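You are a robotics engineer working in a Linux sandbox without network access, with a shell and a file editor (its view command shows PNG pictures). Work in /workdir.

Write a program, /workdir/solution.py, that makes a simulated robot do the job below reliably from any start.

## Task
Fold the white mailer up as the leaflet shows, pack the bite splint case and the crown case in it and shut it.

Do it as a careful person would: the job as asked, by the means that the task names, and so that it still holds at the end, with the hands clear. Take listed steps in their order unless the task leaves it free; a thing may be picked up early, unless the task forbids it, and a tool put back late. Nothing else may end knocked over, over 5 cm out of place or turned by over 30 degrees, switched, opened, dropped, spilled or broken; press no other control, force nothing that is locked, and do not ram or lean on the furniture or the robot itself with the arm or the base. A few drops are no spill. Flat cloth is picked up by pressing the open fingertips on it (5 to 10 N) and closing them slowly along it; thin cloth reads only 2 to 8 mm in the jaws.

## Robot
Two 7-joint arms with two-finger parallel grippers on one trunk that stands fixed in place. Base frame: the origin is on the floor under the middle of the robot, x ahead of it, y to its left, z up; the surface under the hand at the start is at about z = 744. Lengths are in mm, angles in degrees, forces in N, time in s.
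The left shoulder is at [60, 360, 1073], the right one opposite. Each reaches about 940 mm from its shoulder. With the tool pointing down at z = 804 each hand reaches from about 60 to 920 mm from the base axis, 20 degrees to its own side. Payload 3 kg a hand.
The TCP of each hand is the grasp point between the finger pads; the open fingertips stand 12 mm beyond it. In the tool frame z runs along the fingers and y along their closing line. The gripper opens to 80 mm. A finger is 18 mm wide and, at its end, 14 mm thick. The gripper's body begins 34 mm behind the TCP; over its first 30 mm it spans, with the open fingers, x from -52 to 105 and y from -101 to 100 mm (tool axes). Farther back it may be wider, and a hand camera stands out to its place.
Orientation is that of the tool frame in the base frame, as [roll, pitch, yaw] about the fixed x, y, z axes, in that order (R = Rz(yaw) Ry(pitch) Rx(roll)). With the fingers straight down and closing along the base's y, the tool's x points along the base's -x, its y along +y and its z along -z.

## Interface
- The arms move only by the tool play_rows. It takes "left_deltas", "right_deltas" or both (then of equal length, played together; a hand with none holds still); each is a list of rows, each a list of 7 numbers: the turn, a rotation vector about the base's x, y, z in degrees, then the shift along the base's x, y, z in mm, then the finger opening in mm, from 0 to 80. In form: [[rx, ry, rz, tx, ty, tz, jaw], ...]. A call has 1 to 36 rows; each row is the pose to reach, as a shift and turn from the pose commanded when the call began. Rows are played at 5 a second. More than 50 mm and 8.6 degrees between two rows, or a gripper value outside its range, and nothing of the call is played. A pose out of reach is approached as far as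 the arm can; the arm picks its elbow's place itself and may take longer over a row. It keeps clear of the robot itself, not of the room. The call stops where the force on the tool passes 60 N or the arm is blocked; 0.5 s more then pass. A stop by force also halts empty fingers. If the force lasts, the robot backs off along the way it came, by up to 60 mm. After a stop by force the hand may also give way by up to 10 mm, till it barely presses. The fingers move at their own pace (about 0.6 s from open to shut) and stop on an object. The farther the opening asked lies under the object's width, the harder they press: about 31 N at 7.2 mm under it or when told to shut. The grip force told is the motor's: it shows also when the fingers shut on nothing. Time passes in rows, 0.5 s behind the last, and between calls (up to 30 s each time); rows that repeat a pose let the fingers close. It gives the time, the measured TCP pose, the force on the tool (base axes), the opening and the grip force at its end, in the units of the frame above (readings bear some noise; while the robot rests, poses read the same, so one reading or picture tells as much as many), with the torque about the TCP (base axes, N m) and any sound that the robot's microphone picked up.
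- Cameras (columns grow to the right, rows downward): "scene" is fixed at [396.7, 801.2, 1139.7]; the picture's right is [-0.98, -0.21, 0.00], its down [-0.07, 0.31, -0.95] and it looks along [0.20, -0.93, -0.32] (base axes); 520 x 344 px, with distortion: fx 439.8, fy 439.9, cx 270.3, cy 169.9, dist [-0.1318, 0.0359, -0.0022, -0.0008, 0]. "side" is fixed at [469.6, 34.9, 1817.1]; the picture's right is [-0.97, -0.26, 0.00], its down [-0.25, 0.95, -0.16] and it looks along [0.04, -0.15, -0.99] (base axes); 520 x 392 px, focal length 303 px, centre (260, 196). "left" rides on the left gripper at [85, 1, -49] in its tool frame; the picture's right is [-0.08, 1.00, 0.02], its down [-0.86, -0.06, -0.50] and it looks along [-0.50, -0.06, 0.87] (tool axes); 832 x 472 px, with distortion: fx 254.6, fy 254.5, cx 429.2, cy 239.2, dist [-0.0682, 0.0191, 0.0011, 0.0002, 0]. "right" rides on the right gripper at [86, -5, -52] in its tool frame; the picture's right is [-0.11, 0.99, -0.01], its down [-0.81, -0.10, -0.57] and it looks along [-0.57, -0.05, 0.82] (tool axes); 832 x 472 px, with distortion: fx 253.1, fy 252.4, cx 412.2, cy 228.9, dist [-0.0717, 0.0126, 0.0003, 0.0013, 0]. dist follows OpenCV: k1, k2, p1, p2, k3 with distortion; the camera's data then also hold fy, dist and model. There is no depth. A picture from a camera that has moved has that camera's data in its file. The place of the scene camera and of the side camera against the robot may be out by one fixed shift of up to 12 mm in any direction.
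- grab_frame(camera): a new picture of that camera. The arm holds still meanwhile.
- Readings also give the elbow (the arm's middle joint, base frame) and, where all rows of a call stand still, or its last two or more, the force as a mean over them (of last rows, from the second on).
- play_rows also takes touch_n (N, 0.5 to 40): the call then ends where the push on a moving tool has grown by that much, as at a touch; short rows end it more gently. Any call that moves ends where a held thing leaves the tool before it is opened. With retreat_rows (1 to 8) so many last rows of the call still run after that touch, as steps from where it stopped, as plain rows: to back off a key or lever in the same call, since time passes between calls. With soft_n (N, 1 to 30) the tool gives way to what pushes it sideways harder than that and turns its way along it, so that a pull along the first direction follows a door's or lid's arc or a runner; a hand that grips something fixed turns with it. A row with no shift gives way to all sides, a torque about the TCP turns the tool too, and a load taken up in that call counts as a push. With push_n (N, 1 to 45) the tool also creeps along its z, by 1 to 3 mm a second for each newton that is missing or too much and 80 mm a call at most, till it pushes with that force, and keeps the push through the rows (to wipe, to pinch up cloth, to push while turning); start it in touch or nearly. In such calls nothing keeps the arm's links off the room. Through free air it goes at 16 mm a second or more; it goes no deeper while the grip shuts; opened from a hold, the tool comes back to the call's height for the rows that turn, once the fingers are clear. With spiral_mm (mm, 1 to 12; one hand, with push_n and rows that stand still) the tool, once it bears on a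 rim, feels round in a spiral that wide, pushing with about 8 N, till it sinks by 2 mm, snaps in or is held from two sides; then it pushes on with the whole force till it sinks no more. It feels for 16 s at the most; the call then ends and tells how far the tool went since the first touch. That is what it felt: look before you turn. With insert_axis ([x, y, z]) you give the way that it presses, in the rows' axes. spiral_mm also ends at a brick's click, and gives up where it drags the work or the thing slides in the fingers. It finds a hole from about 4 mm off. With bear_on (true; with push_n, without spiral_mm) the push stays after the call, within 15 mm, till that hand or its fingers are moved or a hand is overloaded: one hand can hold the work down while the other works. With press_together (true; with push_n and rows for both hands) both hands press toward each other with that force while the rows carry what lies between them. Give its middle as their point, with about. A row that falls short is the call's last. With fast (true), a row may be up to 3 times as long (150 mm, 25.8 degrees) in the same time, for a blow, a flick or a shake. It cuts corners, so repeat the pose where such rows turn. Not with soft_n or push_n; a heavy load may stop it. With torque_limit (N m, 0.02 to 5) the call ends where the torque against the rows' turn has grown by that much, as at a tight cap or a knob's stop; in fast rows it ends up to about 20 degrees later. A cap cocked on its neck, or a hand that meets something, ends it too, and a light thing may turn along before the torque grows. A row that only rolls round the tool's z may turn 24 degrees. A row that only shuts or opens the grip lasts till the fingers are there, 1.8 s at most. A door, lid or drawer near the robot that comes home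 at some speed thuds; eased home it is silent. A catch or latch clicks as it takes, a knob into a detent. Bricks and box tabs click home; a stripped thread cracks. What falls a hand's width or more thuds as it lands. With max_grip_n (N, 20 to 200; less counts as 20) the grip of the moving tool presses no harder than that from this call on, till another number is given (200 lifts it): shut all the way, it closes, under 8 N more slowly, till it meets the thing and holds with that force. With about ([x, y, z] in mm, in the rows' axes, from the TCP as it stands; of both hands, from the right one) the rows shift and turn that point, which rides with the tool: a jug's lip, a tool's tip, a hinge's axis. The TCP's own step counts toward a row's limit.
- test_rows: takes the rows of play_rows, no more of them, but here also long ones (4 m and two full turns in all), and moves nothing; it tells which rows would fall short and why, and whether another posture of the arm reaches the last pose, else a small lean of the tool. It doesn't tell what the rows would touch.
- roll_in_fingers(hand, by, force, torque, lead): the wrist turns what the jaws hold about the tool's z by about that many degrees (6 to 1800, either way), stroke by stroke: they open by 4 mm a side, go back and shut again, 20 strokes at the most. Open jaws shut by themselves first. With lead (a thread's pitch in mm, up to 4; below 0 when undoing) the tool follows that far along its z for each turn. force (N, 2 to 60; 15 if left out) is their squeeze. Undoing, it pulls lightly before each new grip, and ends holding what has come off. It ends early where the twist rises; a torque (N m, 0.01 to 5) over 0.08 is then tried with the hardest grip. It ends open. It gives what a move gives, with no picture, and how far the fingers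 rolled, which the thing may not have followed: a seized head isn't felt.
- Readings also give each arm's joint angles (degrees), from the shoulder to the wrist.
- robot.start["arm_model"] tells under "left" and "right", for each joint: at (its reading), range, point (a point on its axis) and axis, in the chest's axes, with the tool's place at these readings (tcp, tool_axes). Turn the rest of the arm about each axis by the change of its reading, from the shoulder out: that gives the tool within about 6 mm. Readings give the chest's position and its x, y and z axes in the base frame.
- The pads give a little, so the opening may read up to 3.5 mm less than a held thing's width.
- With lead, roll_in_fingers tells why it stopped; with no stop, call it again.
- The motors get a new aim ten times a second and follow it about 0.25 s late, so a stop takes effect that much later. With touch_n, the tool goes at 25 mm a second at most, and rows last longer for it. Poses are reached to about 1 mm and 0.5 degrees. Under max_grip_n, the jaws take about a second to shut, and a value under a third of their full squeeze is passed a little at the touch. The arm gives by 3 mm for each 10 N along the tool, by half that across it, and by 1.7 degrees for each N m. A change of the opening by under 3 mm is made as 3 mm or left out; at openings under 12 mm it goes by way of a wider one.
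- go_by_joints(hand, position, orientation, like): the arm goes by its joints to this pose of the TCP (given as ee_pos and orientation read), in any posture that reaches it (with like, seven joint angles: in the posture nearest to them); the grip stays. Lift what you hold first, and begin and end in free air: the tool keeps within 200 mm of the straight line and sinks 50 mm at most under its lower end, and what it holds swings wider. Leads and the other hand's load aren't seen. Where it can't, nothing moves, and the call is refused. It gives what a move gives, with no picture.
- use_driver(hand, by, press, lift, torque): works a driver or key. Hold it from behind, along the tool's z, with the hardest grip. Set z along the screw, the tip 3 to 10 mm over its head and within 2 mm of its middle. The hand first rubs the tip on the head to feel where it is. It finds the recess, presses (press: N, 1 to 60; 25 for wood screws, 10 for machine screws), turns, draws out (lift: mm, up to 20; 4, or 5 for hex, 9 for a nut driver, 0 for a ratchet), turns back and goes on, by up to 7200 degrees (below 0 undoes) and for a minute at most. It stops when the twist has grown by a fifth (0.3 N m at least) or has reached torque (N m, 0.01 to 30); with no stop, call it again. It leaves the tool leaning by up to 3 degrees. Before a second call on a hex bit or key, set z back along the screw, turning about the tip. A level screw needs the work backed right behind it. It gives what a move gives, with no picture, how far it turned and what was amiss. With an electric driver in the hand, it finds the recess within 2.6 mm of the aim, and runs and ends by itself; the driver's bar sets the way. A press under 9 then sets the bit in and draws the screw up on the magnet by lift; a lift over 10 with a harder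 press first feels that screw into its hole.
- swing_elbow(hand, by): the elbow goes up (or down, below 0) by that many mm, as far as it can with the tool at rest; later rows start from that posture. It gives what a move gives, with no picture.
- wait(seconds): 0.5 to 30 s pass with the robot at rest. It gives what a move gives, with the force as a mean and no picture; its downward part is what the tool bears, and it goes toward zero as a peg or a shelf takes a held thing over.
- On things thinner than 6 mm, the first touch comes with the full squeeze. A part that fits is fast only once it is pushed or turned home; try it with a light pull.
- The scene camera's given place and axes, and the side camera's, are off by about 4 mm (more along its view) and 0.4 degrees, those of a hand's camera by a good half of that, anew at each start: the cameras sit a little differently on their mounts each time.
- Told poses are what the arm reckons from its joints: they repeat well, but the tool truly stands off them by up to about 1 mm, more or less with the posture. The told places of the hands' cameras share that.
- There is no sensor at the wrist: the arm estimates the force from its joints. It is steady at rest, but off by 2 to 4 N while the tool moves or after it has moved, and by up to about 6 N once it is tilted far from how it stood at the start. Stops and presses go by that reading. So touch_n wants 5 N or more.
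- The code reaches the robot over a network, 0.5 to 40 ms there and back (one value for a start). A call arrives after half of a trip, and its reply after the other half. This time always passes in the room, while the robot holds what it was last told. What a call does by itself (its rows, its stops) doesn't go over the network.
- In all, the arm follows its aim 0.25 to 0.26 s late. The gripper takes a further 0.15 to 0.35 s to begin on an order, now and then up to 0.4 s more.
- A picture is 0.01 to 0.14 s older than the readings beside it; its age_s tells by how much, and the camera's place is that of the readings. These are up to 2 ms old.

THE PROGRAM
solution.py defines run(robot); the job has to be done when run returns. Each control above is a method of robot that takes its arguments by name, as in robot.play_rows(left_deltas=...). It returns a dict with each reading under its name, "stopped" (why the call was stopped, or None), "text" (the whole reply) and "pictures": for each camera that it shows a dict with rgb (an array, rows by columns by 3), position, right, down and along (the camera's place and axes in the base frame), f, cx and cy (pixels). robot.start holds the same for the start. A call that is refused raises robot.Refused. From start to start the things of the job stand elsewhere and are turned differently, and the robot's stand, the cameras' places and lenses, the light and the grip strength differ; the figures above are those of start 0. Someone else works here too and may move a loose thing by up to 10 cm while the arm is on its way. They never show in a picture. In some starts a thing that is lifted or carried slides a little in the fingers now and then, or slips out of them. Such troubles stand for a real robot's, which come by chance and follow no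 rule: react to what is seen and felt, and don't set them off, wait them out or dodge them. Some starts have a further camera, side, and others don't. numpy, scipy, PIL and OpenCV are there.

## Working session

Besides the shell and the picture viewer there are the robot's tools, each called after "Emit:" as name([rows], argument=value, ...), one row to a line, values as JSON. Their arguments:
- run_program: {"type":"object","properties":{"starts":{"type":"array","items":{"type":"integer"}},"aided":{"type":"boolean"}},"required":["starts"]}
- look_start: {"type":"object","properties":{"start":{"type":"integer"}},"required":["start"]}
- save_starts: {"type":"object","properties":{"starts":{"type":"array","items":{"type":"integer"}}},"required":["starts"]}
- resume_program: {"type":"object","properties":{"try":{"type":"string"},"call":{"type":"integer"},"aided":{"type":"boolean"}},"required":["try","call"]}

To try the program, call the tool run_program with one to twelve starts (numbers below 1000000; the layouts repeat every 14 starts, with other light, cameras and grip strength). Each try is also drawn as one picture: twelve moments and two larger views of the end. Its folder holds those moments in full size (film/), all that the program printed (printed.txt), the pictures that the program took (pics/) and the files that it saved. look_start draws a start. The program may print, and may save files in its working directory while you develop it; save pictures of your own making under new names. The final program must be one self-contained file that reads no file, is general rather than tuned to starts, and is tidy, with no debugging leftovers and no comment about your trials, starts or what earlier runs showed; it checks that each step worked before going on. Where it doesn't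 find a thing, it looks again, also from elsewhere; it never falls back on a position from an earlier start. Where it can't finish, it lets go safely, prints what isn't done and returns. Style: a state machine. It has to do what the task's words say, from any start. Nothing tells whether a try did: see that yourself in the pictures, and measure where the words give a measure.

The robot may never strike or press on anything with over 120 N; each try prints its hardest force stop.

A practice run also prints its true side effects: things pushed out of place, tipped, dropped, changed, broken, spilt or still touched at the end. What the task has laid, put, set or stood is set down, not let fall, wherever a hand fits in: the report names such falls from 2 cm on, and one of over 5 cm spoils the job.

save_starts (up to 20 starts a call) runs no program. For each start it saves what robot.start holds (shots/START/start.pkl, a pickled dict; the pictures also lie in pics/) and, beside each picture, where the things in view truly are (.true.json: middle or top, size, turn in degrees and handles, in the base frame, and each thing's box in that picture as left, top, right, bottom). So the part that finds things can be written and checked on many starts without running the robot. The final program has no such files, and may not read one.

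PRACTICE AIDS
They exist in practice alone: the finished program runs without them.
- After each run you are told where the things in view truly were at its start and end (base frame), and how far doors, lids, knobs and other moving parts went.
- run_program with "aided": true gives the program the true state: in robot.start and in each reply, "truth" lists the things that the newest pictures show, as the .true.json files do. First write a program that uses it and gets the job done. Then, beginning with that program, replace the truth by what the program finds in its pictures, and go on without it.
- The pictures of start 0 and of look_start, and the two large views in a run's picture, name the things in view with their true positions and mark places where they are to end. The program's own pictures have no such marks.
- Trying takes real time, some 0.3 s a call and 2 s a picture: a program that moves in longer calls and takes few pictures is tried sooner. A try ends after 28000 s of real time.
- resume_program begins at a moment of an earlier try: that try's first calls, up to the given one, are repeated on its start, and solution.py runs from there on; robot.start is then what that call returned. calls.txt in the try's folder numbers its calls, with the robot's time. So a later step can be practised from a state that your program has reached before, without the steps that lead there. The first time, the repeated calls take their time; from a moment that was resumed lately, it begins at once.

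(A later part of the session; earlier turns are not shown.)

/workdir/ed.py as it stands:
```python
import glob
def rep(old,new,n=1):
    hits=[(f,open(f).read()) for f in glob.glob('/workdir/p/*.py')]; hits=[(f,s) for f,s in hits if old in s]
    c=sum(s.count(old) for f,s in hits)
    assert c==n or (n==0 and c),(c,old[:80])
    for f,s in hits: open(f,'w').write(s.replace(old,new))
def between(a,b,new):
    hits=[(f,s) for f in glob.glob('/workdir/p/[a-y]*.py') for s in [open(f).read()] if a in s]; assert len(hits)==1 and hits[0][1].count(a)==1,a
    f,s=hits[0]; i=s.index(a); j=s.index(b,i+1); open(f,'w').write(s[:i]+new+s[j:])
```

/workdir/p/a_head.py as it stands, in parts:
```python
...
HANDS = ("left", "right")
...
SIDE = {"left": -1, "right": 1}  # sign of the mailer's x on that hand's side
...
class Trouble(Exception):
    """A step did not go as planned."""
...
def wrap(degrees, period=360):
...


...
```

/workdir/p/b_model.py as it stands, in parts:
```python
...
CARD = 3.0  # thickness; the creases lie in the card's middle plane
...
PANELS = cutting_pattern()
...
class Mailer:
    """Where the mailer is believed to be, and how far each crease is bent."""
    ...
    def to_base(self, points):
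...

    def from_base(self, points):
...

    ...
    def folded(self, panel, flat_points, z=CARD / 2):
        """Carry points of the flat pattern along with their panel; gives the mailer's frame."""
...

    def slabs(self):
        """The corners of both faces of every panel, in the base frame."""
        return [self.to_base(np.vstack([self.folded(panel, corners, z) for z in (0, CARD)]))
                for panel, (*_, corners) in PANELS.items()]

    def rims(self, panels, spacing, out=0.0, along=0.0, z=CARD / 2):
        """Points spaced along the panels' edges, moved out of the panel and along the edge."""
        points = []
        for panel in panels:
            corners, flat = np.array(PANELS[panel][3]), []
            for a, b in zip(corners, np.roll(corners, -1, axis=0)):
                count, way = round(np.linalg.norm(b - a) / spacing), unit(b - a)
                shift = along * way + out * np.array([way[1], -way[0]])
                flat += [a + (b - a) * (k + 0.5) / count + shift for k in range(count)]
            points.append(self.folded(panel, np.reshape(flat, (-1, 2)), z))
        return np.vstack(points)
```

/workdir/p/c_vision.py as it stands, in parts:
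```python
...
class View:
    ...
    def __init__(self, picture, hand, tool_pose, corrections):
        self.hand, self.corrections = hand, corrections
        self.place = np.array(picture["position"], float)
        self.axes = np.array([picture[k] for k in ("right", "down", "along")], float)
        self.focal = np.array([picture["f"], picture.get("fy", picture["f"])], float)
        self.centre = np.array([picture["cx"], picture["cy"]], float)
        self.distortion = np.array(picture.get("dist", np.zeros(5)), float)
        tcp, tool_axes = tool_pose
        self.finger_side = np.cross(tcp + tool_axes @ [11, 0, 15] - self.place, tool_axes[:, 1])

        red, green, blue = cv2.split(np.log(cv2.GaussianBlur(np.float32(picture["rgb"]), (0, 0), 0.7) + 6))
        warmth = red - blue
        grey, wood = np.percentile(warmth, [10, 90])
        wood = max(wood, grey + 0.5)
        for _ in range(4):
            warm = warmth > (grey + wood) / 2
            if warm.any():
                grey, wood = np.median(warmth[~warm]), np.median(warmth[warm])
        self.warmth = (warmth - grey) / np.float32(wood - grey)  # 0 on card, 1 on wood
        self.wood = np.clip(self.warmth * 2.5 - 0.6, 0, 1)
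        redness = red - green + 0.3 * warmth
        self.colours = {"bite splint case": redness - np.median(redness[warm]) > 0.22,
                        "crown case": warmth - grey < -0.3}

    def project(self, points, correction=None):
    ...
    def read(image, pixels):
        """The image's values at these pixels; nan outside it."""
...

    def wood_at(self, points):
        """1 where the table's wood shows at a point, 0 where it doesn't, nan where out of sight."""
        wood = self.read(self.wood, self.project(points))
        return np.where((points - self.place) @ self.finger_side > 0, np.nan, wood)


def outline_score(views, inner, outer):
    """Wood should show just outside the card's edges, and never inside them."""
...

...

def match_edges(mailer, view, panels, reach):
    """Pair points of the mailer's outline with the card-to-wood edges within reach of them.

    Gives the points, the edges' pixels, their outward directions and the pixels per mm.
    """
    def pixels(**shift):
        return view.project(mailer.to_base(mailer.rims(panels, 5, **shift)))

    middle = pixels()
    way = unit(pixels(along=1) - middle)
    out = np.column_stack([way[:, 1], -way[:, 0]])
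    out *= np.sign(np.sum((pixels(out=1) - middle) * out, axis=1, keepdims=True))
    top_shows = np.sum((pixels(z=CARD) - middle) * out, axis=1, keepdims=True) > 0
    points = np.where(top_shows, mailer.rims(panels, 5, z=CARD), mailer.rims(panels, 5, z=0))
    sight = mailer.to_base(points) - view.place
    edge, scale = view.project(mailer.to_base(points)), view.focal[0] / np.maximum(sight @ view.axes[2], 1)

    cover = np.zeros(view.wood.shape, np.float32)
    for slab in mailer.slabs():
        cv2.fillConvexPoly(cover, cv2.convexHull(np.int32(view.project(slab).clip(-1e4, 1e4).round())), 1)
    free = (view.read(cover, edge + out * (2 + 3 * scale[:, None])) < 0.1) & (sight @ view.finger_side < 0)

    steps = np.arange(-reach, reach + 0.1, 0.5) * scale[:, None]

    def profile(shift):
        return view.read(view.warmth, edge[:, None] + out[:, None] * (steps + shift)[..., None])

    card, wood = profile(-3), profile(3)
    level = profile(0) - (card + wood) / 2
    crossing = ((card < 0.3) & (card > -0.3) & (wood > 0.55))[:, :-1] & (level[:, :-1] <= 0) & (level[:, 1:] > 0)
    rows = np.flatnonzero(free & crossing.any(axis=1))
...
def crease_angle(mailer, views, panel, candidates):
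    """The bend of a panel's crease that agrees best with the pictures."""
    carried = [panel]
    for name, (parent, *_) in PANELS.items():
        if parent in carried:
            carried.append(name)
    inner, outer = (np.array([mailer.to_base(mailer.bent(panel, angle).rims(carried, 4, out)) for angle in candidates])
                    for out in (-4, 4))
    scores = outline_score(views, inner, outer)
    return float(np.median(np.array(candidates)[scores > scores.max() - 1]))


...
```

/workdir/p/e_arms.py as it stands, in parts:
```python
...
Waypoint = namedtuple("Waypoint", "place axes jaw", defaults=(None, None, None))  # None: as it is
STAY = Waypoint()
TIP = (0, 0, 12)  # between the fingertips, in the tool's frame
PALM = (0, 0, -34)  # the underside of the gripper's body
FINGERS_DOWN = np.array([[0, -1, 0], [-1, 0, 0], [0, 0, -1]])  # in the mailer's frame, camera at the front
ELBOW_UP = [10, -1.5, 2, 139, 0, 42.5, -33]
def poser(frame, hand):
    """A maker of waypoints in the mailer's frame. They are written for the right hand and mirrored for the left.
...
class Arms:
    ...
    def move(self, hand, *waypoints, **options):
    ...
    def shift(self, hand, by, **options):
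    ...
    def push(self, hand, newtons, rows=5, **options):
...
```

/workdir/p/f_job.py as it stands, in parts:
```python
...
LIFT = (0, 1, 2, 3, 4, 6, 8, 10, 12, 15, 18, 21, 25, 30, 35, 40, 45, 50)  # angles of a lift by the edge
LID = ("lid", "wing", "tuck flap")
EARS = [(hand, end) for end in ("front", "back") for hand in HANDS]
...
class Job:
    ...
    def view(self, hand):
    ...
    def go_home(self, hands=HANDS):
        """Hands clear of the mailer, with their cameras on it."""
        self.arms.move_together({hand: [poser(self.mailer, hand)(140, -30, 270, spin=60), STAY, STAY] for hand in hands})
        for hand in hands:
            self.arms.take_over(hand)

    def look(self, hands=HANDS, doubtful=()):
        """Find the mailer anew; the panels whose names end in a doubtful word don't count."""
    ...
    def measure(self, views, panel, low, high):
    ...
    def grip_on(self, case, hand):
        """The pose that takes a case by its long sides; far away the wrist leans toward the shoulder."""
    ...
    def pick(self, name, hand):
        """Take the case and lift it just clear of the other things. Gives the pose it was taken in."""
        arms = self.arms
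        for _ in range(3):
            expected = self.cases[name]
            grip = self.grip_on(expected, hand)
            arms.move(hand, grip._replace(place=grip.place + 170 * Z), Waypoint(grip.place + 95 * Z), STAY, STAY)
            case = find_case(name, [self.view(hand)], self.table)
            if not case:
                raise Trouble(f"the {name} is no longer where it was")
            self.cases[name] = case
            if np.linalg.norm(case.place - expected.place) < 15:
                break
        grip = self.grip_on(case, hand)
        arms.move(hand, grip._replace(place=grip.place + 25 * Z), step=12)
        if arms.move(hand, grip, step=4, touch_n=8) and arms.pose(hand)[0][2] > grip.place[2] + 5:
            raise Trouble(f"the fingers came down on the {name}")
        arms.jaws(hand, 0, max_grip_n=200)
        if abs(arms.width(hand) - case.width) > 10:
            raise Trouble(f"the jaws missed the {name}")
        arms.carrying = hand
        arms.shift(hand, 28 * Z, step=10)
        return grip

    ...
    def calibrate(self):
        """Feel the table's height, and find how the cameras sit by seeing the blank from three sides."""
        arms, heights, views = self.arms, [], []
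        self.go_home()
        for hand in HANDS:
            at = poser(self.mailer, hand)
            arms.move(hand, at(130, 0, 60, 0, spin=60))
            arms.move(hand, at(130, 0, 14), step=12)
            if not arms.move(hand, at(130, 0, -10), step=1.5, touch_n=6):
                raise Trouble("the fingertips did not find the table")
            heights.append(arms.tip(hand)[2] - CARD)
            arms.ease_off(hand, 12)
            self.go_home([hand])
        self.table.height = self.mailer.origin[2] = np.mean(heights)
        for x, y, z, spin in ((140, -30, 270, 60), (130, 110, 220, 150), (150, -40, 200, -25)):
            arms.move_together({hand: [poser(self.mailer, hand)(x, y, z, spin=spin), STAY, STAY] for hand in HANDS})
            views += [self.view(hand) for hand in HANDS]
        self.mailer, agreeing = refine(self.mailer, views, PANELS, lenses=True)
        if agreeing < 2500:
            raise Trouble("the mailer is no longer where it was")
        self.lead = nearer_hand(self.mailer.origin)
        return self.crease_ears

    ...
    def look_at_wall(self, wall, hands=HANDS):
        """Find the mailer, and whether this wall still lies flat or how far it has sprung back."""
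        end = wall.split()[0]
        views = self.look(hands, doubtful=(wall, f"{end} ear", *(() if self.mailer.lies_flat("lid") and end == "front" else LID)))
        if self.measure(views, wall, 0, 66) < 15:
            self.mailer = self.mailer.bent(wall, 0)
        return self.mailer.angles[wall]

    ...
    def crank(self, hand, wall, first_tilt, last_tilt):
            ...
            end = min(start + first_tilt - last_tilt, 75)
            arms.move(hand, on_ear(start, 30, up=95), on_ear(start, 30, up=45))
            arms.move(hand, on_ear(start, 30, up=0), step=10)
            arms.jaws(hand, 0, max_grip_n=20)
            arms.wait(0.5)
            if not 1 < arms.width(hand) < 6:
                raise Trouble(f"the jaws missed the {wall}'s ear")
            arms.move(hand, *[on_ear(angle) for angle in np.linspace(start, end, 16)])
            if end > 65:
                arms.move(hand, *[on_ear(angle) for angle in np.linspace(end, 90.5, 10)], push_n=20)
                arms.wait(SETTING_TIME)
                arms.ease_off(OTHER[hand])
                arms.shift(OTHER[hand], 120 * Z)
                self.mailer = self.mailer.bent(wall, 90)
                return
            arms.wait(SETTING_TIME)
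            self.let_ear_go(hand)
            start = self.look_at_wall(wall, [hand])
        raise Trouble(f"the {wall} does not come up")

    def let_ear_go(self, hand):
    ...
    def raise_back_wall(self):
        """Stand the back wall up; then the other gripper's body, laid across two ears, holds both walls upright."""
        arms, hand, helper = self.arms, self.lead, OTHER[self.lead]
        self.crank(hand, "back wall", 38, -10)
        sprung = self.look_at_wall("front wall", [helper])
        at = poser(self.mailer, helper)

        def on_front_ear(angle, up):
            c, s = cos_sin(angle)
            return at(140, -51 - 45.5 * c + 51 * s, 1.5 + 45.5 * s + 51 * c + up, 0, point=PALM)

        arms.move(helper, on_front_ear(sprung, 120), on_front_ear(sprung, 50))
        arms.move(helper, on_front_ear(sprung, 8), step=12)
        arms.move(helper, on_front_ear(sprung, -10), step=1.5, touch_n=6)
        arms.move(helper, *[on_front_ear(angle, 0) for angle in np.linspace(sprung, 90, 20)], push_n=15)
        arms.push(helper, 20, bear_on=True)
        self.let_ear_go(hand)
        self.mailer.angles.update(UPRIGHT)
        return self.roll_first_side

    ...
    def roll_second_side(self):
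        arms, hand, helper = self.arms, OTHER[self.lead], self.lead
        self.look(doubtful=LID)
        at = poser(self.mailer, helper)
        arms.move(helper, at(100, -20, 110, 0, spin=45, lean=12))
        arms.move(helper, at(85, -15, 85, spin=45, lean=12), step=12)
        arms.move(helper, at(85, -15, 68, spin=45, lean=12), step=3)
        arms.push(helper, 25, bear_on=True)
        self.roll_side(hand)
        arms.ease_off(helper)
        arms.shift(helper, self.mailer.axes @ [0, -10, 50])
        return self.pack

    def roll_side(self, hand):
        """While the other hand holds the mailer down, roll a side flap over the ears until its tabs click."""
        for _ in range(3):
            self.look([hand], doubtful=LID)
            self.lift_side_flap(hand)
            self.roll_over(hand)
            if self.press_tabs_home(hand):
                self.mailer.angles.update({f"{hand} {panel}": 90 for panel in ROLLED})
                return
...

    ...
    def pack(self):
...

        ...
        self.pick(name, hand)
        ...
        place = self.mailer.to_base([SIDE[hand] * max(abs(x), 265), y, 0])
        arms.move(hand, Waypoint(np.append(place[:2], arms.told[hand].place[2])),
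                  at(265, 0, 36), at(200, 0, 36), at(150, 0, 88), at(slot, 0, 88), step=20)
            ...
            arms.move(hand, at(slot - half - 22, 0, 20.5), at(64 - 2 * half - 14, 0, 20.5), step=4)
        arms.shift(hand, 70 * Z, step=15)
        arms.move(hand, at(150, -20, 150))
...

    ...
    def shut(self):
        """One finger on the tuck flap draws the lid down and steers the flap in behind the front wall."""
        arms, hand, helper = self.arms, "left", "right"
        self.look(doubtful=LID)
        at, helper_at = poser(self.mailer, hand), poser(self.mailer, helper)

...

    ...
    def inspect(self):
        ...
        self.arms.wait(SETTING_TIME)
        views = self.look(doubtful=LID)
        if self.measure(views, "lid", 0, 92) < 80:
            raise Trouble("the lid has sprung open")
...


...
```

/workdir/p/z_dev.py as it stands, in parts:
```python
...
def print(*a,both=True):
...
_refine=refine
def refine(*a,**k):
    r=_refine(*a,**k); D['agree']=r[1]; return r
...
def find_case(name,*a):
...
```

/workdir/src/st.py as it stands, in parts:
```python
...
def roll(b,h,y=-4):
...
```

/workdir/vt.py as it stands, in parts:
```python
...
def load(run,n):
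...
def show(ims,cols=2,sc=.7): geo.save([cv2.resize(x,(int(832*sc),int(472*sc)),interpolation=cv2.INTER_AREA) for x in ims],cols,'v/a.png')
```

```bash
cd /workdir && cat vt.py; ls runs/043_start3/*.pkl | xargs -n1 basename | tr '\n' ' '
```

```text
import pickle,time,sys,glob
exec(''.join(open(f).read() for f in sorted(glob.glob('p/[a-f]_*.py'))))
from tab import truth
np.set_printoptions(precision=1,suppress=True,linewidth=200)
def startviews(i):
    d=pickle.load(open(f'shots/{i}/start.pkl','rb')); cor={h:np.zeros(7) for h in HANDS}
    V=[View(d['pictures'][h],h,(np.array(d[h+'_ee_pos']),Rotation.from_euler('xyz',d[h+'_orientation'],degrees=True).as_matrix()),cor) for h in HANDS]
    for v in V: v.rgb=np.asarray(d['pictures'][v.hand]['rgb'])
    return V
import geo
def load(run,n):
    d=pickle.load(open(glob.glob(f'runs/{run}*/v{n:03d}.pkl')[0],'rb')); p=d['p']; p['rgb']=cv2.imdecode(p['rgb'],1); v=View(p,d['hand'],d['pose'],d['cor']); v.rgb=p['rgb']; v.d=d; v.M=d['M'] and Mailer(*d['M']); return v
def show(ims,cols=2,sc=.7): geo.save([cv2.resize(x,(int(832*sc),int(472*sc)),interpolation=cv2.INTER_AREA) for x in ims],cols,'v/a.png')
s129.pkl s161.pkl s206.pkl s259.pkl s293.pkl s308.pkl s327.pkl s344.pkl s347.pkl s391.pkl s417.pkl s437.pkl v131.pkl v132.pkl v146.pkl v160.pkl v161.pkl v163.pkl v164.pkl v178.pkl v188.pkl v199.pkl v208.pkl v238.pkl v261.pkl v262.pkl v268.pkl v295.pkl v296.pkl v300.pkl v310.pkl v311.pkl v315.pkl v329.pkl v330.pkl v334.pkl v346.pkl v347.pkl v349.pkl v350.pkl v371.pkl v372.pkl v393.pkl v394.pkl v419.pkl v420.pkl v440.pkl v441.pkl 
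```

```bash
cd /workdir && cat >> vt.py <<'EOF'
def trueM(v):
    T=v.d['truth']; m=T['white mailer']; A=dict(v.M.angles)
    for k in PANELS:
        n='white mailer '+k.replace('wing','lid wing')
        if n in v.d['fresh']: A[k]=T[n]['now']
    return Mailer(np.array(m['centre'],float)-[0,0,1.5],m['yaw'],A)
def draw(v,M,panels=None,z=2,box=None,reach=6):
    c=v.project(M.to_base([0,0,50])); im=cv2.resize(v.rgb,None,fx=z,fy=z,interpolation=cv2.INTER_CUBIC)
    P=lambda q: tuple(np.int32((q+.5)*z).tolist())
    for pn,(*_,co) in PANELS.items():
        for q in v.project(M.to_base(M.rims([pn],6))): cv2.circle(im,P(q),1,(0,0,255),-1)
    if panels:
        for q in match_edges(M,v,panels,reach)[1]: cv2.circle(im,P(q),2,(255,0,0),-1)
    x0=int(np.clip(c[0]*z-416,0,832*z-832)); y0=int(np.clip(c[1]*z-236,0,472*z-472)); return im[y0:y0+472,x0:x0+832]
EOF
cat > t.py <<'EOF'
from vt import *
ims=[]
for ns in ((346,347),(440,441)):
    V=[load('043',n) for n in ns]; T=trueM(V[1]); P=[n for n in PANELS if not n.endswith(LID)]
    ims+=[draw(v,T,P,z=1.4 and 2) for v in V]
    M,L=refine(Mailer(T.origin,T.yaw,V[0].M.angles),V,P); print(T.from_base(M.origin),M.yaw-T.yaw,L)
show(ims,sc=.8)
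EOF
python3 t.py
```

```text
[-1.1  8.7  0. ] -0.08018653269432718 800
[-1.1 -0.1  0. ] -0.8996317344525266 1355
```

View /workdir/v/a.png

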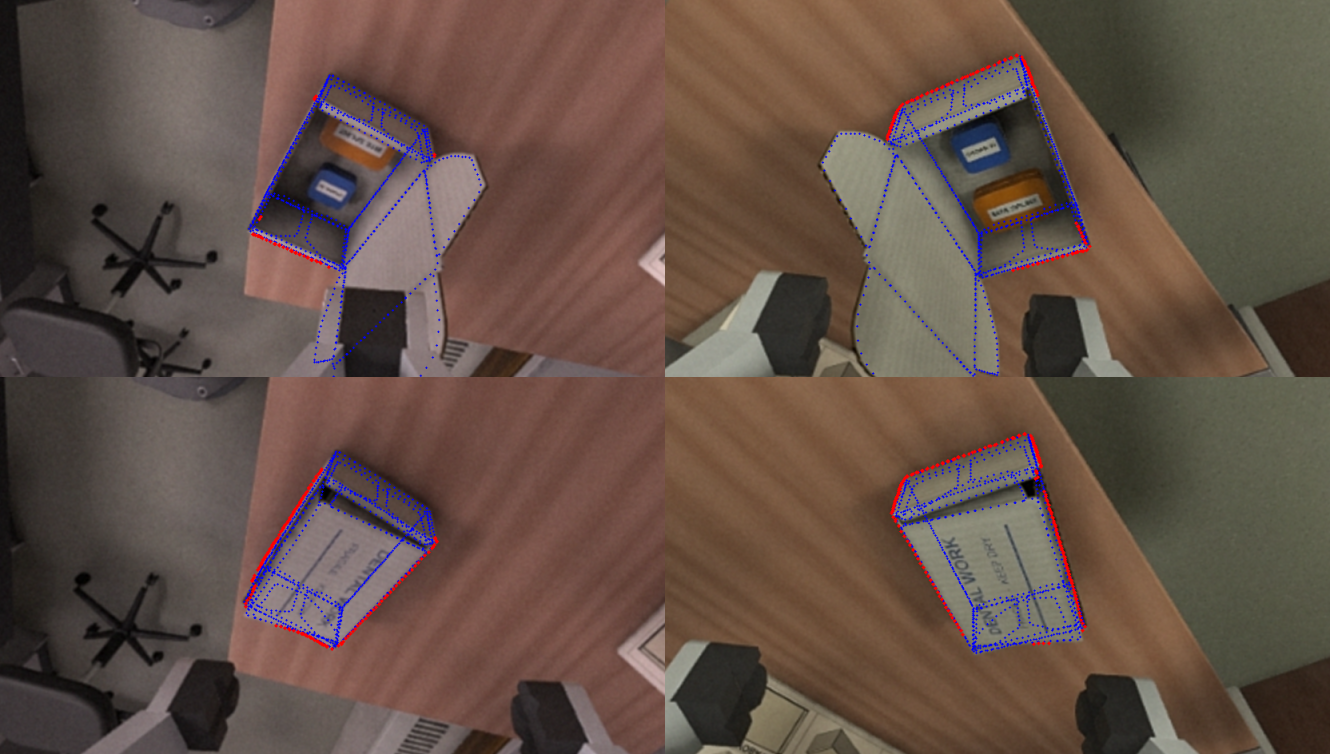

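```bash
cd /workdir && cat > t.py <<'EOF'
from vt import *
ims=[]
for n in (346,347):
    v=load('043',n); T=trueM(v); c=v.project(T.to_base([0,0,50])).astype(int)
    w=cv2.applyColorMap(np.uint8(np.clip((v.warmth+.5)/2,0,1)*255),cv2.COLORMAP_JET)[...,::-1]
    ims.append(w[max(0,c[1]-100):c[1]+136,c[0]-208:c[0]+208])
    s=SIDE[v.hand]
    for nm,a,d in (('side bottom',[s*90,0,0],[s,0,0]),('front top',[0,-58,64],[0,-1,0]),('wing',[s*129.5,56.5,130],[s,0,0])):
        q=v.project(T.to_base(np.array(a)+np.arange(-8,9,2)[:,None]*d)); print(nm,np.round(v.read(v.warmth,q),2).tolist(),[int(x) for x in v.read(np.float32(v.rgb[...,1]),q)])
show(ims,sc=.7)
EOF
python3 t.py | sed -E 's/([0-9]\.[0-9]{2})[0-9]+/\1/g'
```

```text
side bottom [0.60, 0.54, 0.5, 0.56, 0.73, 0.87, 0.95, 0.97, 0.94] [62, 63, 62, 56, 45, 40, 40, 45, 51]
front top [0.15, 0.23, 0.49, 0.51, 0.41, 0.41, 0.57, 0.67, 0.68] [34, 30, 35, 55, 81, 102, 90, 90, 92]
wing [0.02, 0.03, 0.01, 0.02, 0.03, 0.12, 0.60, 0.97, 1.00] [137, 138, 144, 140, 142, 128, 63, 59, 65]
side bottom [0.18, 0.17, 0.21, 0.40, 0.72, 0.88, 0.87, 0.89, 0.89] [104, 96, 91, 77, 69, 68, 73, 77, 77]
front top [0.11, 0.14, 0.38, 0.57, 0.52, 0.38, 0.80, 1.04, 1.07] [32, 32, 31, 45, 66, 104, 67, 64, 67]
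wing [0.0, -0.0, -0.00, -0.01, 0.02, 0.43, 1.00, 1.02, 1.00] [148, 143, 150, 151, 151, 93, 70, 73, 77]
```

View /workdir/v/a.png

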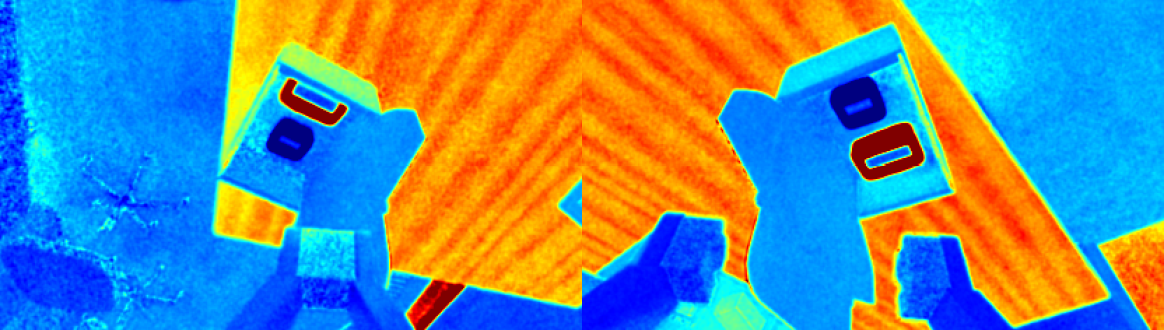

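```bash
cd /workdir && cat > looks.py <<'EOF'
from vt import *
import vt,re,os
def looks(run):
    d=glob.glob(f'runs/{run}*')[0]
    for l in open(d+'/log.txt'):
        m=re.match(r'  look (\d+) ',l)
        if m and '@' in l and 'TILT' not in l:
            n=int(m[1]); yield n,[load(run,k) for k in (n-1,n) if os.path.exists(f'{d}/v{k:03d}.pkl')]
def err(M,T): return f"{T.from_base(M.origin)[0]:5.1f}{T.from_base(M.origin)[1]:5.1f}{wrap(M.yaw-T.yaw):5.1f}"
EOF
cat > t.py <<'EOF'
from looks import *
import inspect
src=open('p/c_vision.py').read(); a=src.index('def match_edges'); b=src.index('    def profile(shift):')
new=src[a:b]+'''
    if not hasattr(view,'light'): view.light=cv2.GaussianBlur(np.float32(view.rgb),(0,0),.7)@np.float32([0,.5,.5])+6
    def profile(image, shift):
        return view.read(image, edge[:, None] + out[:, None] * (steps + shift)[..., None])
    card, wood = np.minimum(profile(view.warmth,-3),profile(view.warmth,-1.5)), profile(view.warmth,3)
    drop = profile(view.light,-1)-profile(view.light,1)
    peak = (drop>=np.roll(drop,1,1))&(drop>np.roll(drop,-1,1)); peak[:,[0,-1]]=False
    crossing = peak & (drop>0.1*profile(view.light,1)) & (wood>.55)&(wood-card>.2)&(card>-.3)&(card<.7)
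    rows = np.flatnonzero(free & crossing.any(axis=1))
    k = np.where(crossing, np.abs(steps), np.inf)[rows].argmin(axis=1)
    return points[rows], edge[rows] + out[rows] * steps[rows, k, None], out[rows], scale[rows]
'''
old=vt.match_edges; exec(new,vt.__dict__); new=vt.match_edges
for run in ('043',):
  for n,V in looks(run):
    T=trueM(V[-1]); G=Mailer(T.to_base([2,-2,0]),T.yaw+1,V[0].M.angles); s=f"{n} {V[0].d['state'][:14]:14}"
    if V[0].d['state'].startswith(('raise','insp')): G.angles=T.angles
    for f,P in ((old,[n for n in PANELS if not n.endswith(LID)]),(old,[n for n in PANELS if n!='tuck flap']),(new,[n for n in PANELS if not n.endswith(LID)]),(new,[n for n in PANELS if n!='tuck flap'])):
        vt.match_edges=f
        if f is new:
            for v in V:
                for h in HANDS: v.corrections[h][6]=0
        M,L=vt.refine(G,V,P); s+=f' |{err(M,T)} {L:4d}'
    print(s)
print(V[0].d['cor'], load('043',131).corrections)
EOF
python3 t.py
```

```text
132 raise_front_wa | -0.9 -0.8 -0.4 1460 | -0.9 -0.9 -0.4 1775 | -0.4 -1.0 -0.3 1460 | -0.5 -1.0 -0.3 1775
146 raise_front_wa | -0.8 -0.3  0.3  595 | -0.5 -0.5  0.3  750 |  0.8 -0.5  0.2  660 |  0.6 -0.3  0.3  820
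161 raise_front_wa | -0.3 -0.5 -0.4 1060 | -0.3 -0.6 -0.4 1385 |  0.2 -0.6 -0.4 1085 |  0.1 -0.5 -0.4 1385
164 raise_back_wal | -0.5 -0.7 -0.4 1050 | -0.5 -0.7 -0.4 1370 | -0.1 -0.7 -0.4 1110 | -0.1 -0.7 -0.4 1410
178 raise_back_wal | -0.5 -0.7  0.3  410 | -0.7 -0.4  0.4  570 |  0.4 -0.1  0.5  580 |  0.3  0.2  0.6  740
188 raise_back_wal | -1.0 -0.8  0.4  410 | -1.2 -0.4  0.5  580 |  0.0 -0.1  0.6  580 | -0.2  0.2  0.7  720
199 raise_back_wal |  0.1 -0.9 -0.1  590 |  0.1 -1.2 -0.1  680 |  0.2 -1.5  0.1  585 |  0.4 -1.7  0.0  690
208 roll_first_sid | -0.6 -1.9 -0.0  725 | -0.5 -1.9 -0.1  770 | -1.3 -3.3 -0.5  530 | -1.1 -3.1 -0.5  570
238 roll_first_sid | -0.6  1.8  1.1  685 | -0.4  1.8  1.0  710 | -0.8 -1.6 -0.1  475 | -0.6 -1.3 -0.1  515
262 roll_second_si | -0.7 -0.5 -0.4  965 | -0.8 -0.4 -0.4 1040 | -0.1 -1.8  0.0  980 | -0.3 -1.5 -0.0  990
268 roll_second_si | -0.9  1.9 -1.5  610 | -1.2  2.0 -1.4  640 | -0.4  1.3 -1.4  545 | -0.8  1.5 -1.3  580
296 pack           |  0.0  1.1 -1.6  720 | -0.2 -0.5 -0.6 1010 |  0.3 -2.5  0.0 1210 |  0.3 -2.1  0.1 1410
311 pack           | -0.6  5.3 -0.2  930 | -0.0  3.6 -1.8  940 |  0.3 -3.2  0.2 1440 |  0.4 -2.8  0.2 1570
330 pack           |  0.3  2.6 -2.6  980 |  0.0  2.2 -2.3 1140 | -0.1 -1.3 -0.5 1370 | -0.2 -1.0 -0.5 1570
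347 pack           | -1.1  8.6 -0.0  800 | -0.4  1.5 -1.0  890 | -0.3 -2.1  0.2 1420 | -0.3 -1.9  0.2 1605
350 crease_wings   | -1.3  7.5  0.6 1080 | -1.3  7.4  0.6 1075 | -0.4 -2.3  0.5 1345 | -0.4 -1.9  0.4 1495
372 crease_wings   | -1.6  7.8  0.0  930 | -1.6  7.5 -0.2  920 | -0.7 -2.4 -0.0 1435 | -0.8 -2.1  0.0 1500
394 crease_tuck_fl | -0.5  7.5  0.2  860 | -0.9  5.8 -0.4  850 |  0.3 -2.5  0.4 1425 |  0.3 -2.2  0.4 1440
420 shut           | -1.1  7.3  0.7  745 | -1.2  4.6  0.4  890 |  0.0 -2.7  0.6 1455 |  0.2 -2.4  0.7 1480
441 inspect        | -1.1 -0.1 -0.9 1380 | -0.9 -0.4 -0.6 1850 | -0.7 -0.6 -0.9 1480 | -0.4 -0.9 -0.6 1965
{'left': array([ 0.9, -1.2, -2.4, -0.2,  0.1,  0. ,  0. ]), 'right': array([-1.9, -1.7,  2.4, -0.4, -0. ,  0.2,  0. ])} {'left': array([ 0.9, -1.2, -2.4, -0.2,  0.1,  0. ,  0.7]), 'right': array([-1.9, -1.7,  2.4, -0.4, -0. ,  0.2,  0.6])}
```

```bash
cd /workdir && cat > t.py <<'EOF'
from vt import *
ims=[]
for n in (300,315):
    v=load('043',n); im=v.rgb.copy(); m=np.uint8(v.colours['bite splint case'])
    cv2.drawContours(im,cv2.findContours(m,cv2.RETR_LIST,cv2.CHAIN_APPROX_NONE)[0],-1,(0,255,0),1); ims.append(im)
show(ims,sc=.7)
EOF
python3 t.py; ./tr 296 303
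```

```text
  297 pack:1137 |r 269.7,-19.6,220.3 F 0,0,2 w22.5 e319,1391 |  @0.6,-6.5,0.4 y-0.4
  298 pack:1138 |l -269.7,0.1,249.9 F 2,0,-0 w0.0 e355,1388 |  @0.6,-6.5,0.4 y-0.4
  299 pick:779 |l -516.8,17.5,102.8 F 2,-0,2 w80.0 e489,1321 |  @0.6,-6.5,0.4 y-0.4
  case bite  err -1.7,-1.3 y-0 -1.5,0.2
  301 pick:787 |l -516.4,31.1,32.7 F 1,-0,1 w80.0 e518,1274 |  @0.6,-6.5,0.4 y-0.4
  NOTE 302 pick:788 stopped in row 7 (left hand): the force on the tool changed by as much as was asked; the commanded pose now lies on the row's line, as far along as the tool got
  302 pick:788 |l -516.7,31.3,18.7 F 2,-0,3 w80.0 e523,1264 |  @0.6,-6.5,0.4 y-0.4
pack: the fingers came down on the bite splint case
  303 withdraw:754 |l -516.9,31.1,18.7 F 2,-0,3 w80.0 e523,1264 |  @0.6,-6.5,0.4 y-0.4
```

View /workdir/v/a.png

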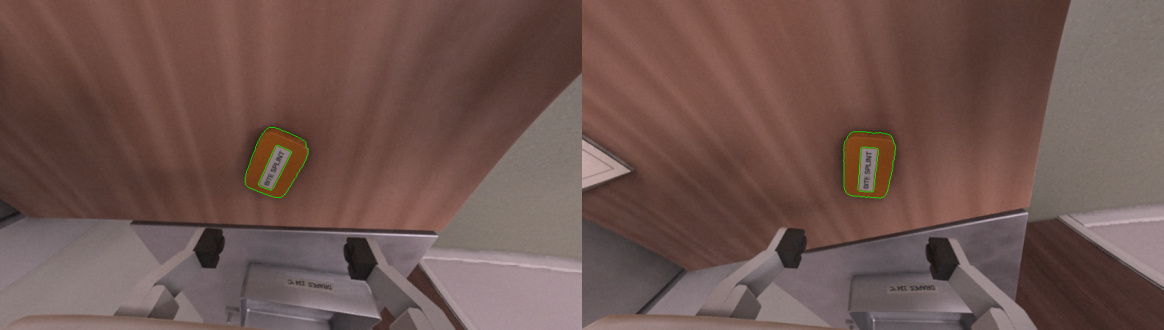

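```bash
cd /workdir && python3 - <<'EOF'
from vt import *
for n in (296,300,310,311,315):
    v=load('043',n); t=v.d['truth']['bite splint case']; print(n,t['centre'],t['yaw'],t['size'],'bite splint case' in v.d['fresh'])
EOF
./tr 314 327; sed -n '301,302p' runs/043_start3/calls.txt | cut -c1-300
```

```text
296 [619.0, 537.0, 745.0] -104.0 [78.0, 54.0, 19.0] True
300 [619.0, 537.0, 745.0] -104.0 [78.0, 54.0, 19.0] True
310 [558.0, 506.0, 745.0] -104.0 [78.0, 54.0, 19.0] True
311 [558.0, 506.0, 745.0] -104.0 [78.0, 54.0, 19.0] True
315 [558.0, 506.0, 745.0] -104.0 [78.0, 54.0, 19.0] True
  314 pick:779 |l -484.4,-28.3,102.2 F 2,-0,0 w80.0 e469,1345 |  @0.6,-6.1,0.4 y-0.4
  case bite  err -2.0,0.1 y0 -1.9,-0.2
  316 pick:787 |l -483.5,-29.5,33.0 F -1,-0,2 w80.0 e493,1308 |  @0.6,-6.1,0.4 y-0.4
  317 pick:788 |l -484.6,-29.6,7.4 F 2,0,2 w80.0 e502,1292 |  @0.6,-6.1,0.4 y-0.4
  318 pick:790 |l -484.6,-29.5,7.5 F 1,0,2 w52.5 e502,1292 |  @0.6,-6.1,0.4 y-0.4
  319 pick:794 |l -484.0,-29.9,35.8 F 0,0,1 w52.5 e494,1310 |  @0.6,-6.1,0.4 y-0.4
  320 pack:1143 |l -24.3,0.1,87.7 F 1,1,0 w52.5 e360,1277 |  @6.5,-4.8,0.4 y-2.4
  321 pack:1145 |l -24.1,-0.0,20.9 F 1,1,2 w52.5 e346,1241 |  @4.5,-3.9,0.4 y-2.4
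  322 release:801 |l -24.1,-0.0,20.9 F 1,1,2 w56.7 e346,1241 |  @-0.5,-4.1,0.4 y-2.4
  323 pack:1149 |l -24.6,-0.0,50.6 F 0,-1,0 w56.7 e354,1257 |  @-0.5,-4.1,0.4 y-2.4
  324 pack:1151 |l 24.3,-0.4,49.8 F 0,0,-0 w0.0 e326,1243 |  @0.4,-2.1,0.4 y-2.4
  325 pack:1152 |l 2.1,-0.3,20.5 F 3,-0,1 w0.0 e334,1232 |  @0.4,-2.1,0.4 y-2.4
  326 pack:1153 |l 2.2,-0.1,90.0 F 1,0,0 w0.0 e347,1271 |  @0.4,-2.1,0.4 y-2.4
  327 pack:1154 |l -150.1,-20.2,149.4 F 3,1,1 w0.0 e411,1345 |  @0.4,-2.1,0.4 y-2.4
== pack call 327 t756
301 702.9 s play_rows
302 704.8 s play_rows
```

```bash
cd /workdir && cat > e3.py <<'EOF'
from ed import *
between('    def profile(shift):','def refine','''    def profile(image, shift):
        return view.read(image, edge[:, None] + out[:, None] * (steps + shift)[..., None])

    # Upright card takes on some of the wood's colour, so the edge is placed by brightness.
    card, wood = np.minimum(profile(view.warmth, -3), profile(view.warmth, -1.5)), profile(view.warmth, 3)
    drop = profile(view.light, -1) - profile(view.light, 1)
    edges = (drop == ndimage.maximum_filter1d(drop, 3, mode="constant", cval=np.inf)) & (drop > 0.1 * profile(view.light, 1))
    edges &= (wood > np.maximum(0.55, card + 0.2)) & (np.abs(card - 0.2) < 0.5)
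    rows = np.flatnonzero(free & edges.any(axis=1))
    nearest = np.where(edges, np.abs(steps), np.inf)[rows].argmin(axis=1)
    return points[rows], edge[rows] + out[rows] * steps[rows, nearest, None], out[rows], scale[rows]


''')
rep("    drop = profile(view.light, -1) - profile(view.light, 1)\n","    drop = np.nan_to_num(profile(view.light, -1) - profile(view.light, 1))\n")
rep("        warmth = red - blue\n","        self.light, warmth = np.exp(green) + np.exp(blue), red - blue\n")
between('    cover = np.zeros(view.wood.shape','    steps = np.arange(-reach','''    free = (view.read(view.cover(mailer, PANELS), edge + out * (2 + 3 * scale[:, None])) < 0.1) & (sight @ view.finger_side < 0)
''')
rep('''    def wood_at(self, points):''','''    def cover(self, mailer, panels):
        """An image that is 1 where these panels show."""
        image = np.zeros(self.wood.shape, np.float32)
        for panel in panels:
            corners = np.vstack([mailer.folded(panel, PANELS[panel][3], z) for z in (0, CARD)])
            pixels = self.project(mailer.to_base(corners)).clip(-1e4, 1e4)
            cv2.fillConvexPoly(image, cv2.convexHull(np.int32(pixels.round())), 1)
        return image

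    def wood_at(self, points):''')
between('    def slabs(self):','    def rims(','')
rep('''    scores = outline_score(views, inner, outer)
    return float(np.median''','''    scores, others = 0, [name for name in PANELS if name not in carried]
    for view in views:
        clear = view.read(view.cover(mailer, others), view.project((inner + outer) / 2)) < 0.5
        scores += np.nansum(clear * (view.wood_at(outer) - 2 * view.wood_at(inner)), axis=-1)
    return float(np.median''')
rep("(140, -30, 270, spin=60)","(140, -90, 260, spin=60)")
rep("((140, -30, 270, 60), (130","((140, -90, 260, 60), (130")
rep("self.look(doubtful=LID)","self.look()",0)
rep("self.look([hand], doubtful=LID)","self.look([hand])")
rep('''"left", "right"
        self.look()''','''"left", "right"
        self.look(doubtful=("tuck flap",))''')
rep('''        views = self.look()
        if self.measure(views, "lid"''','''        views = self.look(doubtful=LID)
        if self.measure(views, "lid"''')
between('''        end = wall.split()[0]''','        if self.measure(views, wall','''        views = self.look(hands, doubtful=("front wall", "front ear") if wall == "front wall" else (wall, "back ear", *LID))
''')
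rep('''        for _ in range(3):
            end = min(''','''        for _ in range(4):
            end = min(''')
rep("if end > 65:","if end > 60:")
between('        sprung = self.look_at_wall("front wall", [helper])','        self.let_ear_go(hand)\n        self.mailer.angles','''        self.look([helper])
        at = poser(self.mailer, helper)
        arms.move(helper, at(140, -42, 140, 0, lean=-3), at(140, -42, 70, lean=-3))
        arms.move(helper, at(140, -42, 34, lean=-3), step=12)
        arms.move(helper, *[at(140, y, z, lean=-3) for y, z in ((-42, 23), (-30, 20), (-19, 15), (-10, 10), (-3, 5))], step=2)
        arms.push(helper, 35, bear_on=True)
''')
rep("PALM = (0, 0, -34)  # the underside of the gripper's body\n","")
between('''        for _ in range(3):
            expected = self.cases[name]''','''        if arms.move(hand, grip, step=4, touch_n=8)''','''        heights = [170, 95, 35]
        for _ in range(9):
            expected, height = self.cases[name], heights.pop(0)
            grip = self.grip_on(expected, hand)
            arms.move(hand, grip._replace(place=grip.place + height * Z), STAY, STAY, step=min(40, height / 3))
            case = self.cases[name] = find_case(name, [self.view(hand)], self.table) or expected
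            if case is expected or np.linalg.norm(case.place - expected.place) > 15:
                heights = [130, 35]
            if not heights:
                break
        else:
            raise Trouble(f"the {name} is no longer where it was")
        grip = self.grip_on(case, hand)
        arms.move(hand, grip._replace(place=grip.place + 22 * Z), step=8)
''')
s=open('p/f_job.py').read(); a=s.index('        arms.move(hand, Waypoint(np.append(place[:2]'); b=s.index('        arms.shift(hand, 70 * Z, step=15)')
import re
s=s[:a]+re.sub(r', 0, (36|88|21|50|20\.5)',r', -4, \1',s[a:b])+s[b:]; open('p/f_job.py','w').write(s)
EOF
python3 e3.py && cat > t.py <<'EOF'
from looks import *
for n,V in looks('042_start3'):
    if n>130: break
    T=trueM(V[-1]); G=Mailer(T.to_base([2,-2,0]),T.yaw+1,V[0].M.angles); M,L=refine(G,V,[n for n in PANELS if not n.endswith('ear')])
    print(n,err(M,T),L,[(crease_angle(M,V,f'{h} {e} ear',range(0,111,2)),round(T.angles[f'{h} {e} ear'])) for h,e in EARS])
for n,V in looks('043'):
    T=trueM(V[-1]); st=V[0].d['state']; G=Mailer(T.origin,T.yaw,V[0].M.angles)
    ps=[('front wall',0,92),('back wall',0,92)] if n<240 else [('lid',0,92)] if st=='inspect' else [('left wing',0,120),('right wing',0,120),('tuck flap',0,90)] if n>348 else []
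    if ps: print(n,st,[(p,crease_angle(G,V,p,range(a,b+1,2)),round(T.angles.get(p,0))) for p,a,b in ps])
EOF
python3 t.py
```

```text
61   0.3 -0.5 -0.1 1215 [(2.0, 0), (3.0, 0), (0.0, 0), (1.0, 0)]
78  -0.1 -1.1 -0.2 1240 [(94.0, 94), (4.0, 0), (0.0, 0), (2.0, 0)]
95  -0.9 -0.6 -0.2 1385 [(95.0, 94), (97.0, 95), (0.0, 0), (1.0, 0)]
112   0.2 -0.6 -0.4 1420 [(95.0, 94), (95.0, 95), (107.0, 95), (2.0, 0)]
129  -0.5 -0.9 -0.4 1580 [(95.0, 94), (96.0, 95), (102.0, 95), (105.0, 95)]
132 raise_front_wall [('front wall', 0.0, 0), ('back wall', 0.0, 0)]
146 raise_front_wall [('front wall', 25.0, 24), ('back wall', 0.0, 0)]
161 raise_front_wall [('front wall', 54.0, 53), ('back wall', 0.0, 0)]
164 raise_back_wall [('front wall', 54.0, 53), ('back wall', 0.0, 0)]
178 raise_back_wall [('front wall', 56.0, 53), ('back wall', 14.0, 15)]
188 raise_back_wall [('front wall', 55.0, 53), ('back wall', 22.0, 24)]
199 raise_back_wall [('front wall', 54.0, 53), ('back wall', 90.0, 89)]
208 roll_first_side [('front wall', 89.0, 82), ('back wall', 88.0, 88)]
238 roll_first_side [('front wall', 91.0, 86), ('back wall', 87.0, 87)]
350 crease_wings [('left wing', 0.0, 0), ('right wing', 0.0, -1), ('tuck flap', 45.0, 0)]
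372 crease_wings [('left wing', 80.0, 96), ('right wing', 0.0, -1), ('tuck flap', 45.0, 0)]
394 crease_tuck_flap [('left wing', 80.0, 96), ('right wing', 81.0, 96), ('tuck flap', 45.0, 0)]
420 shut [('left wing', 81.0, 96), ('right wing', 81.0, 92), ('tuck flap', 45.0, 49)]
441 inspect [('lid', 78.0, 78)]
```

```bash
cd /workdir && ./mk && echo ok
```

```text
ok
```

Emit:
run_program(starts=[5,3], aided=true)

```text
start 5: the program ran to its end; ended at 589 s after 258 calls; force stops 2, the hardest at 69 N; side effects: none; picture: runs/044_start5/film.png
truly, at the start (base frame, mm): white mailer middle [614.0, 45.0, 750.0], turned -156.0 degrees; bite splint case middle [566.0, -358.0, 759.0], turned 80.0 degrees; white mailer inside top [616.0, 41.0, 752.0], turned -156.0 degrees; crown case middle [642.0, 339.0, 758.0], turned -21.0 degrees; white mailer right lid wing middle [594.0, -156.0, 750.0], turned to 0.0 degrees (shut 90.0, open 0.0); white mailer right back ear middle [549.0, -79.0, 750.0], turned to 0.0 degrees (shut 90.0, open 0.0); white mailer right inner wall middle [441.0, -33.0, 750.0], turned to -0.0 degrees (shut 90.0, open 0.0); white mailer right wall top middle [473.0, -18.0, 750.0], turned to -0.0 degrees (shut 90.0, open 0.0); white mailer left front ear middle [679.0, 169.0, 750.0], turned to -0.0 degrees (shut 90.0, open 0.0); white mailer right outer wall middle [504.0, -4.0, 750.0], turned to -0.0 degrees (shut 90.0, open 0.0); white mailer front wall middle [578.0, 125.0, 750.0], turned to 0.0 degrees (shut 90.0, open 0.0); white mailer lid middle [685.0, -114.0, 750.0], turned to -0.0 degrees (shut 90.0, open 0.0); white mailer back wall middle [650.0, -35.0, 750.0], turned to -0.0 degrees (shut 90.0, open 0.0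); white mailer tuck flap middle [719.0, -189.0, 750.0], turned to -0.0 degrees (shut 90.0, open 0.0); white mailer left outer wall middle [723.0, 94.0, 750.0], turned to -0.0 degrees (shut 90.0, open 0.0); white mailer left wall top middle [755.0, 109.0, 750.0], turned to 0.0 degrees (shut 90.0, open 0.0)
truly, at the end (base frame, mm): white mailer middle [561.0, 33.0, 750.0], turned -89.0 degrees; bite splint case middle [566.0, -358.0, 759.0], turned 80.0 degrees; white mailer inside top [565.0, 34.0, 752.0], turned -89.0 degrees; crown case middle [642.0, 339.0, 758.0], turned -21.0 degrees; white mailer right front ear middle [507.0, -51.0, 789.0], turned to 92.7 degrees (shut 90.0, open 0.0); white mailer left front ear middle [505.0, 117.0, 789.0], turned to 90.6 degrees (shut 90.0, open 0.0); white mailer left lid wing middle [700.0, 136.0, 834.0], turned to -1.0 degrees (shut 90.0, open 0.0); white mailer left back ear middle [620.0, 119.0, 789.0], turned to 89.9 degrees (shut 90.0, open 0.0); white mailer lid middle [701.0, 35.0, 834.0], turned to 0.3 degrees (shut 90.0, open 0.0); white mailer tuck flap middle [759.0, 36.0, 892.0], turned to -0.0 degrees (shut 90.0, open 0.0); white mailer right back ear middle [622.0, -49.0, 789.0], turned to 93.3 degrees (shut 90.0, open 0.0); white mailer front wall middle [486.0, 32.0, 775.0], turned to 52.9 degrees (shut 90.0, open 0.0); white mailer right wall top middle [563.0, -121.0, 750.0], turned to -0.4 degrees (shut 90.0, open 0.0); white mailer right outer wall middle [563.0, -87.0, 750.0], turned to 0.0 degrees (shut 90.0, open 0.0); white mailer left outer wall middle [559.0, 153.0, 750.0], turned to 0.0 degrees (shut 90.0, open 0.0); white mailer right inner wall middle [563.0, -156.0, 750.0], turned to 0.3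 degrees (shut 90.0, open 0.0)
truly, parts that move: white mailer right lid wing turns from 90 (shut) to 0 (open) degrees: 0 at the start, 0 to 0.1 on the way, 0.1 at the end; white mailer right back ear turns from 90 (shut) to 0 (open) degrees: 0 at the start, 0 to 157.6 on the way, 93.3 at the end; white mailer right inner wall turns from 90 (shut) to 0 (open) degrees: -0 at the start, -0 to 0.7 on the way, 0.3 at the end; white mailer right wall top turns from 90 (shut) to 0 (open) degrees: -0 at the start, -0.4 to 0.5 on the way, -0.4 at the end; white mailer left front ear turns from 90 (shut) to 0 (open) degrees: -0 at the start, -0 to 158.8 on the way, 90.6 at the end; white mailer right outer wall turns from 90 (shut) to 0 (open) degrees: -0 at the start, -1.6 to 0.1 on the way, 0 at the end; white mailer front wall turns from 90 (shut) to 0 (open) degrees: 0 at the start, 0 to 92.4 on the way, 52.9 at the end; white mailer lid turns from 90 (shut) to 0 (open) degrees: -0 at the start, -5.4 to 0.3 on the way, 0.3 at the end

start 3: the program ran to its end; ended at 713 s after 310 calls; force stops 0; side effects: none; picture: runs/044_start3/film.png
truly, at the start (base frame, mm): white mailer middle [579.0, 277.0, 737.0], turned -147.0 degrees; bite splint case middle [619.0, 537.0, 745.0], turned -104.0 degrees; white mailer inside top [581.0, 274.0, 738.0], turned -147.0 degrees; crown case middle [827.0, -56.0, 744.0], turned -171.0 degrees; steriliser box middle [518.0, 888.0, 768.0], turned 1.0 degrees
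truly, at the end (base frame, mm): white mailer middle [552.0, 36.0, 737.0], turned -91.0 degrees; bite splint case middle [619.0, 537.0, 745.0], turned -104.0 degrees; white mailer inside top [556.0, 36.0, 738.0], turned -91.0 degrees; crown case middle [782.0, -176.0, 744.0], turned -171.0 degrees; white mailer left inner wall middle [554.0, 135.0, 803.0], turned to 70.4 degrees (shut 90.0, open 0.0); white mailer left wall top middle [554.0, 164.0, 789.0], turned to 39.2 degrees (shut 90.0, open 0.0); white mailer left front ear middle [499.0, 122.0, 776.0], turned to 89.3 degrees (shut 90.0, open 0.0); white mailer right lid wing middle [688.0, -67.0, 823.0], turned to -0.2 degrees (shut 90.0, open 0.0); white mailer right front ear middle [496.0, -47.0, 776.0], turned to 92.8 degrees (shut 90.0, open 0.0); white mailer right back ear middle [609.0, -49.0, 776.0], turned to 93.5 degrees (shut 90.0, open 0.0); white mailer left outer wall middle [554.0, 144.0, 761.0], turned to 50.8 degrees (shut 90.0, open 0.0); white mailer tuck flap middle [746.0, 32.0, 883.0], turned to -0.0 degrees (shut 90.0, open 0.0); white mailer lid middle [689.0, 33.0, 823.0], turned to -0.4 degrees (shut 90.0, open 0.0); white mailer right wall top middle [549.0, -119.0, 737.0], turned to -0.3 degrees (shut 90.0, open 0.0); white mailer left back ear middle [612.0, 120.0, 776.0], turned to 89.2 degrees (shut 90.0, open 0.0); white mailer right outer wall middle [550.0, -84.0, 737.0], turned to 0.5 degrees (shut 90.0, open 0.0)
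truly, parts that move: white mailer back wall turns from 90 (shut) to 0 (open) degrees: -0 at the start, -0 to 92.4 on the way, 47 at the end; white mailer right back ear turns from 90 (shut) to 0 (open) degrees: 0 at the start, 0 to 160 on the way, 93.5 at the end; white mailer right outer wall turns from 90 (shut) to 0 (open) degrees: -0 at the start, -0.5 to 0.6 on the way, 0.5 at the end; white mailer front wall turns from 90 (shut) to 0 (open) degrees: 0 at the start, 0 to 92.4 on the way, 53.7 at the end; white mailer lid turns from 90 (shut) to 0 (open) degrees: -0 at the start, -4.7 to 0.5 on the way, -0.4 at the end; white mailer right wall top turns from 90 (shut) to 0 (open) degrees: -0 at the start, -0.4 to 0.1 on the way, -0.3 at the end; white mailer left back ear turns from 90 (shut) to 0 (open) degrees: 0 at the start, 0 to 161 on the way, 89.2 at the end; white mailer left outer wall turns from 90 (shut) to 0 (open) degrees: -0 at the start, -0 to 90.5 on the way, 50.8 at the end
```

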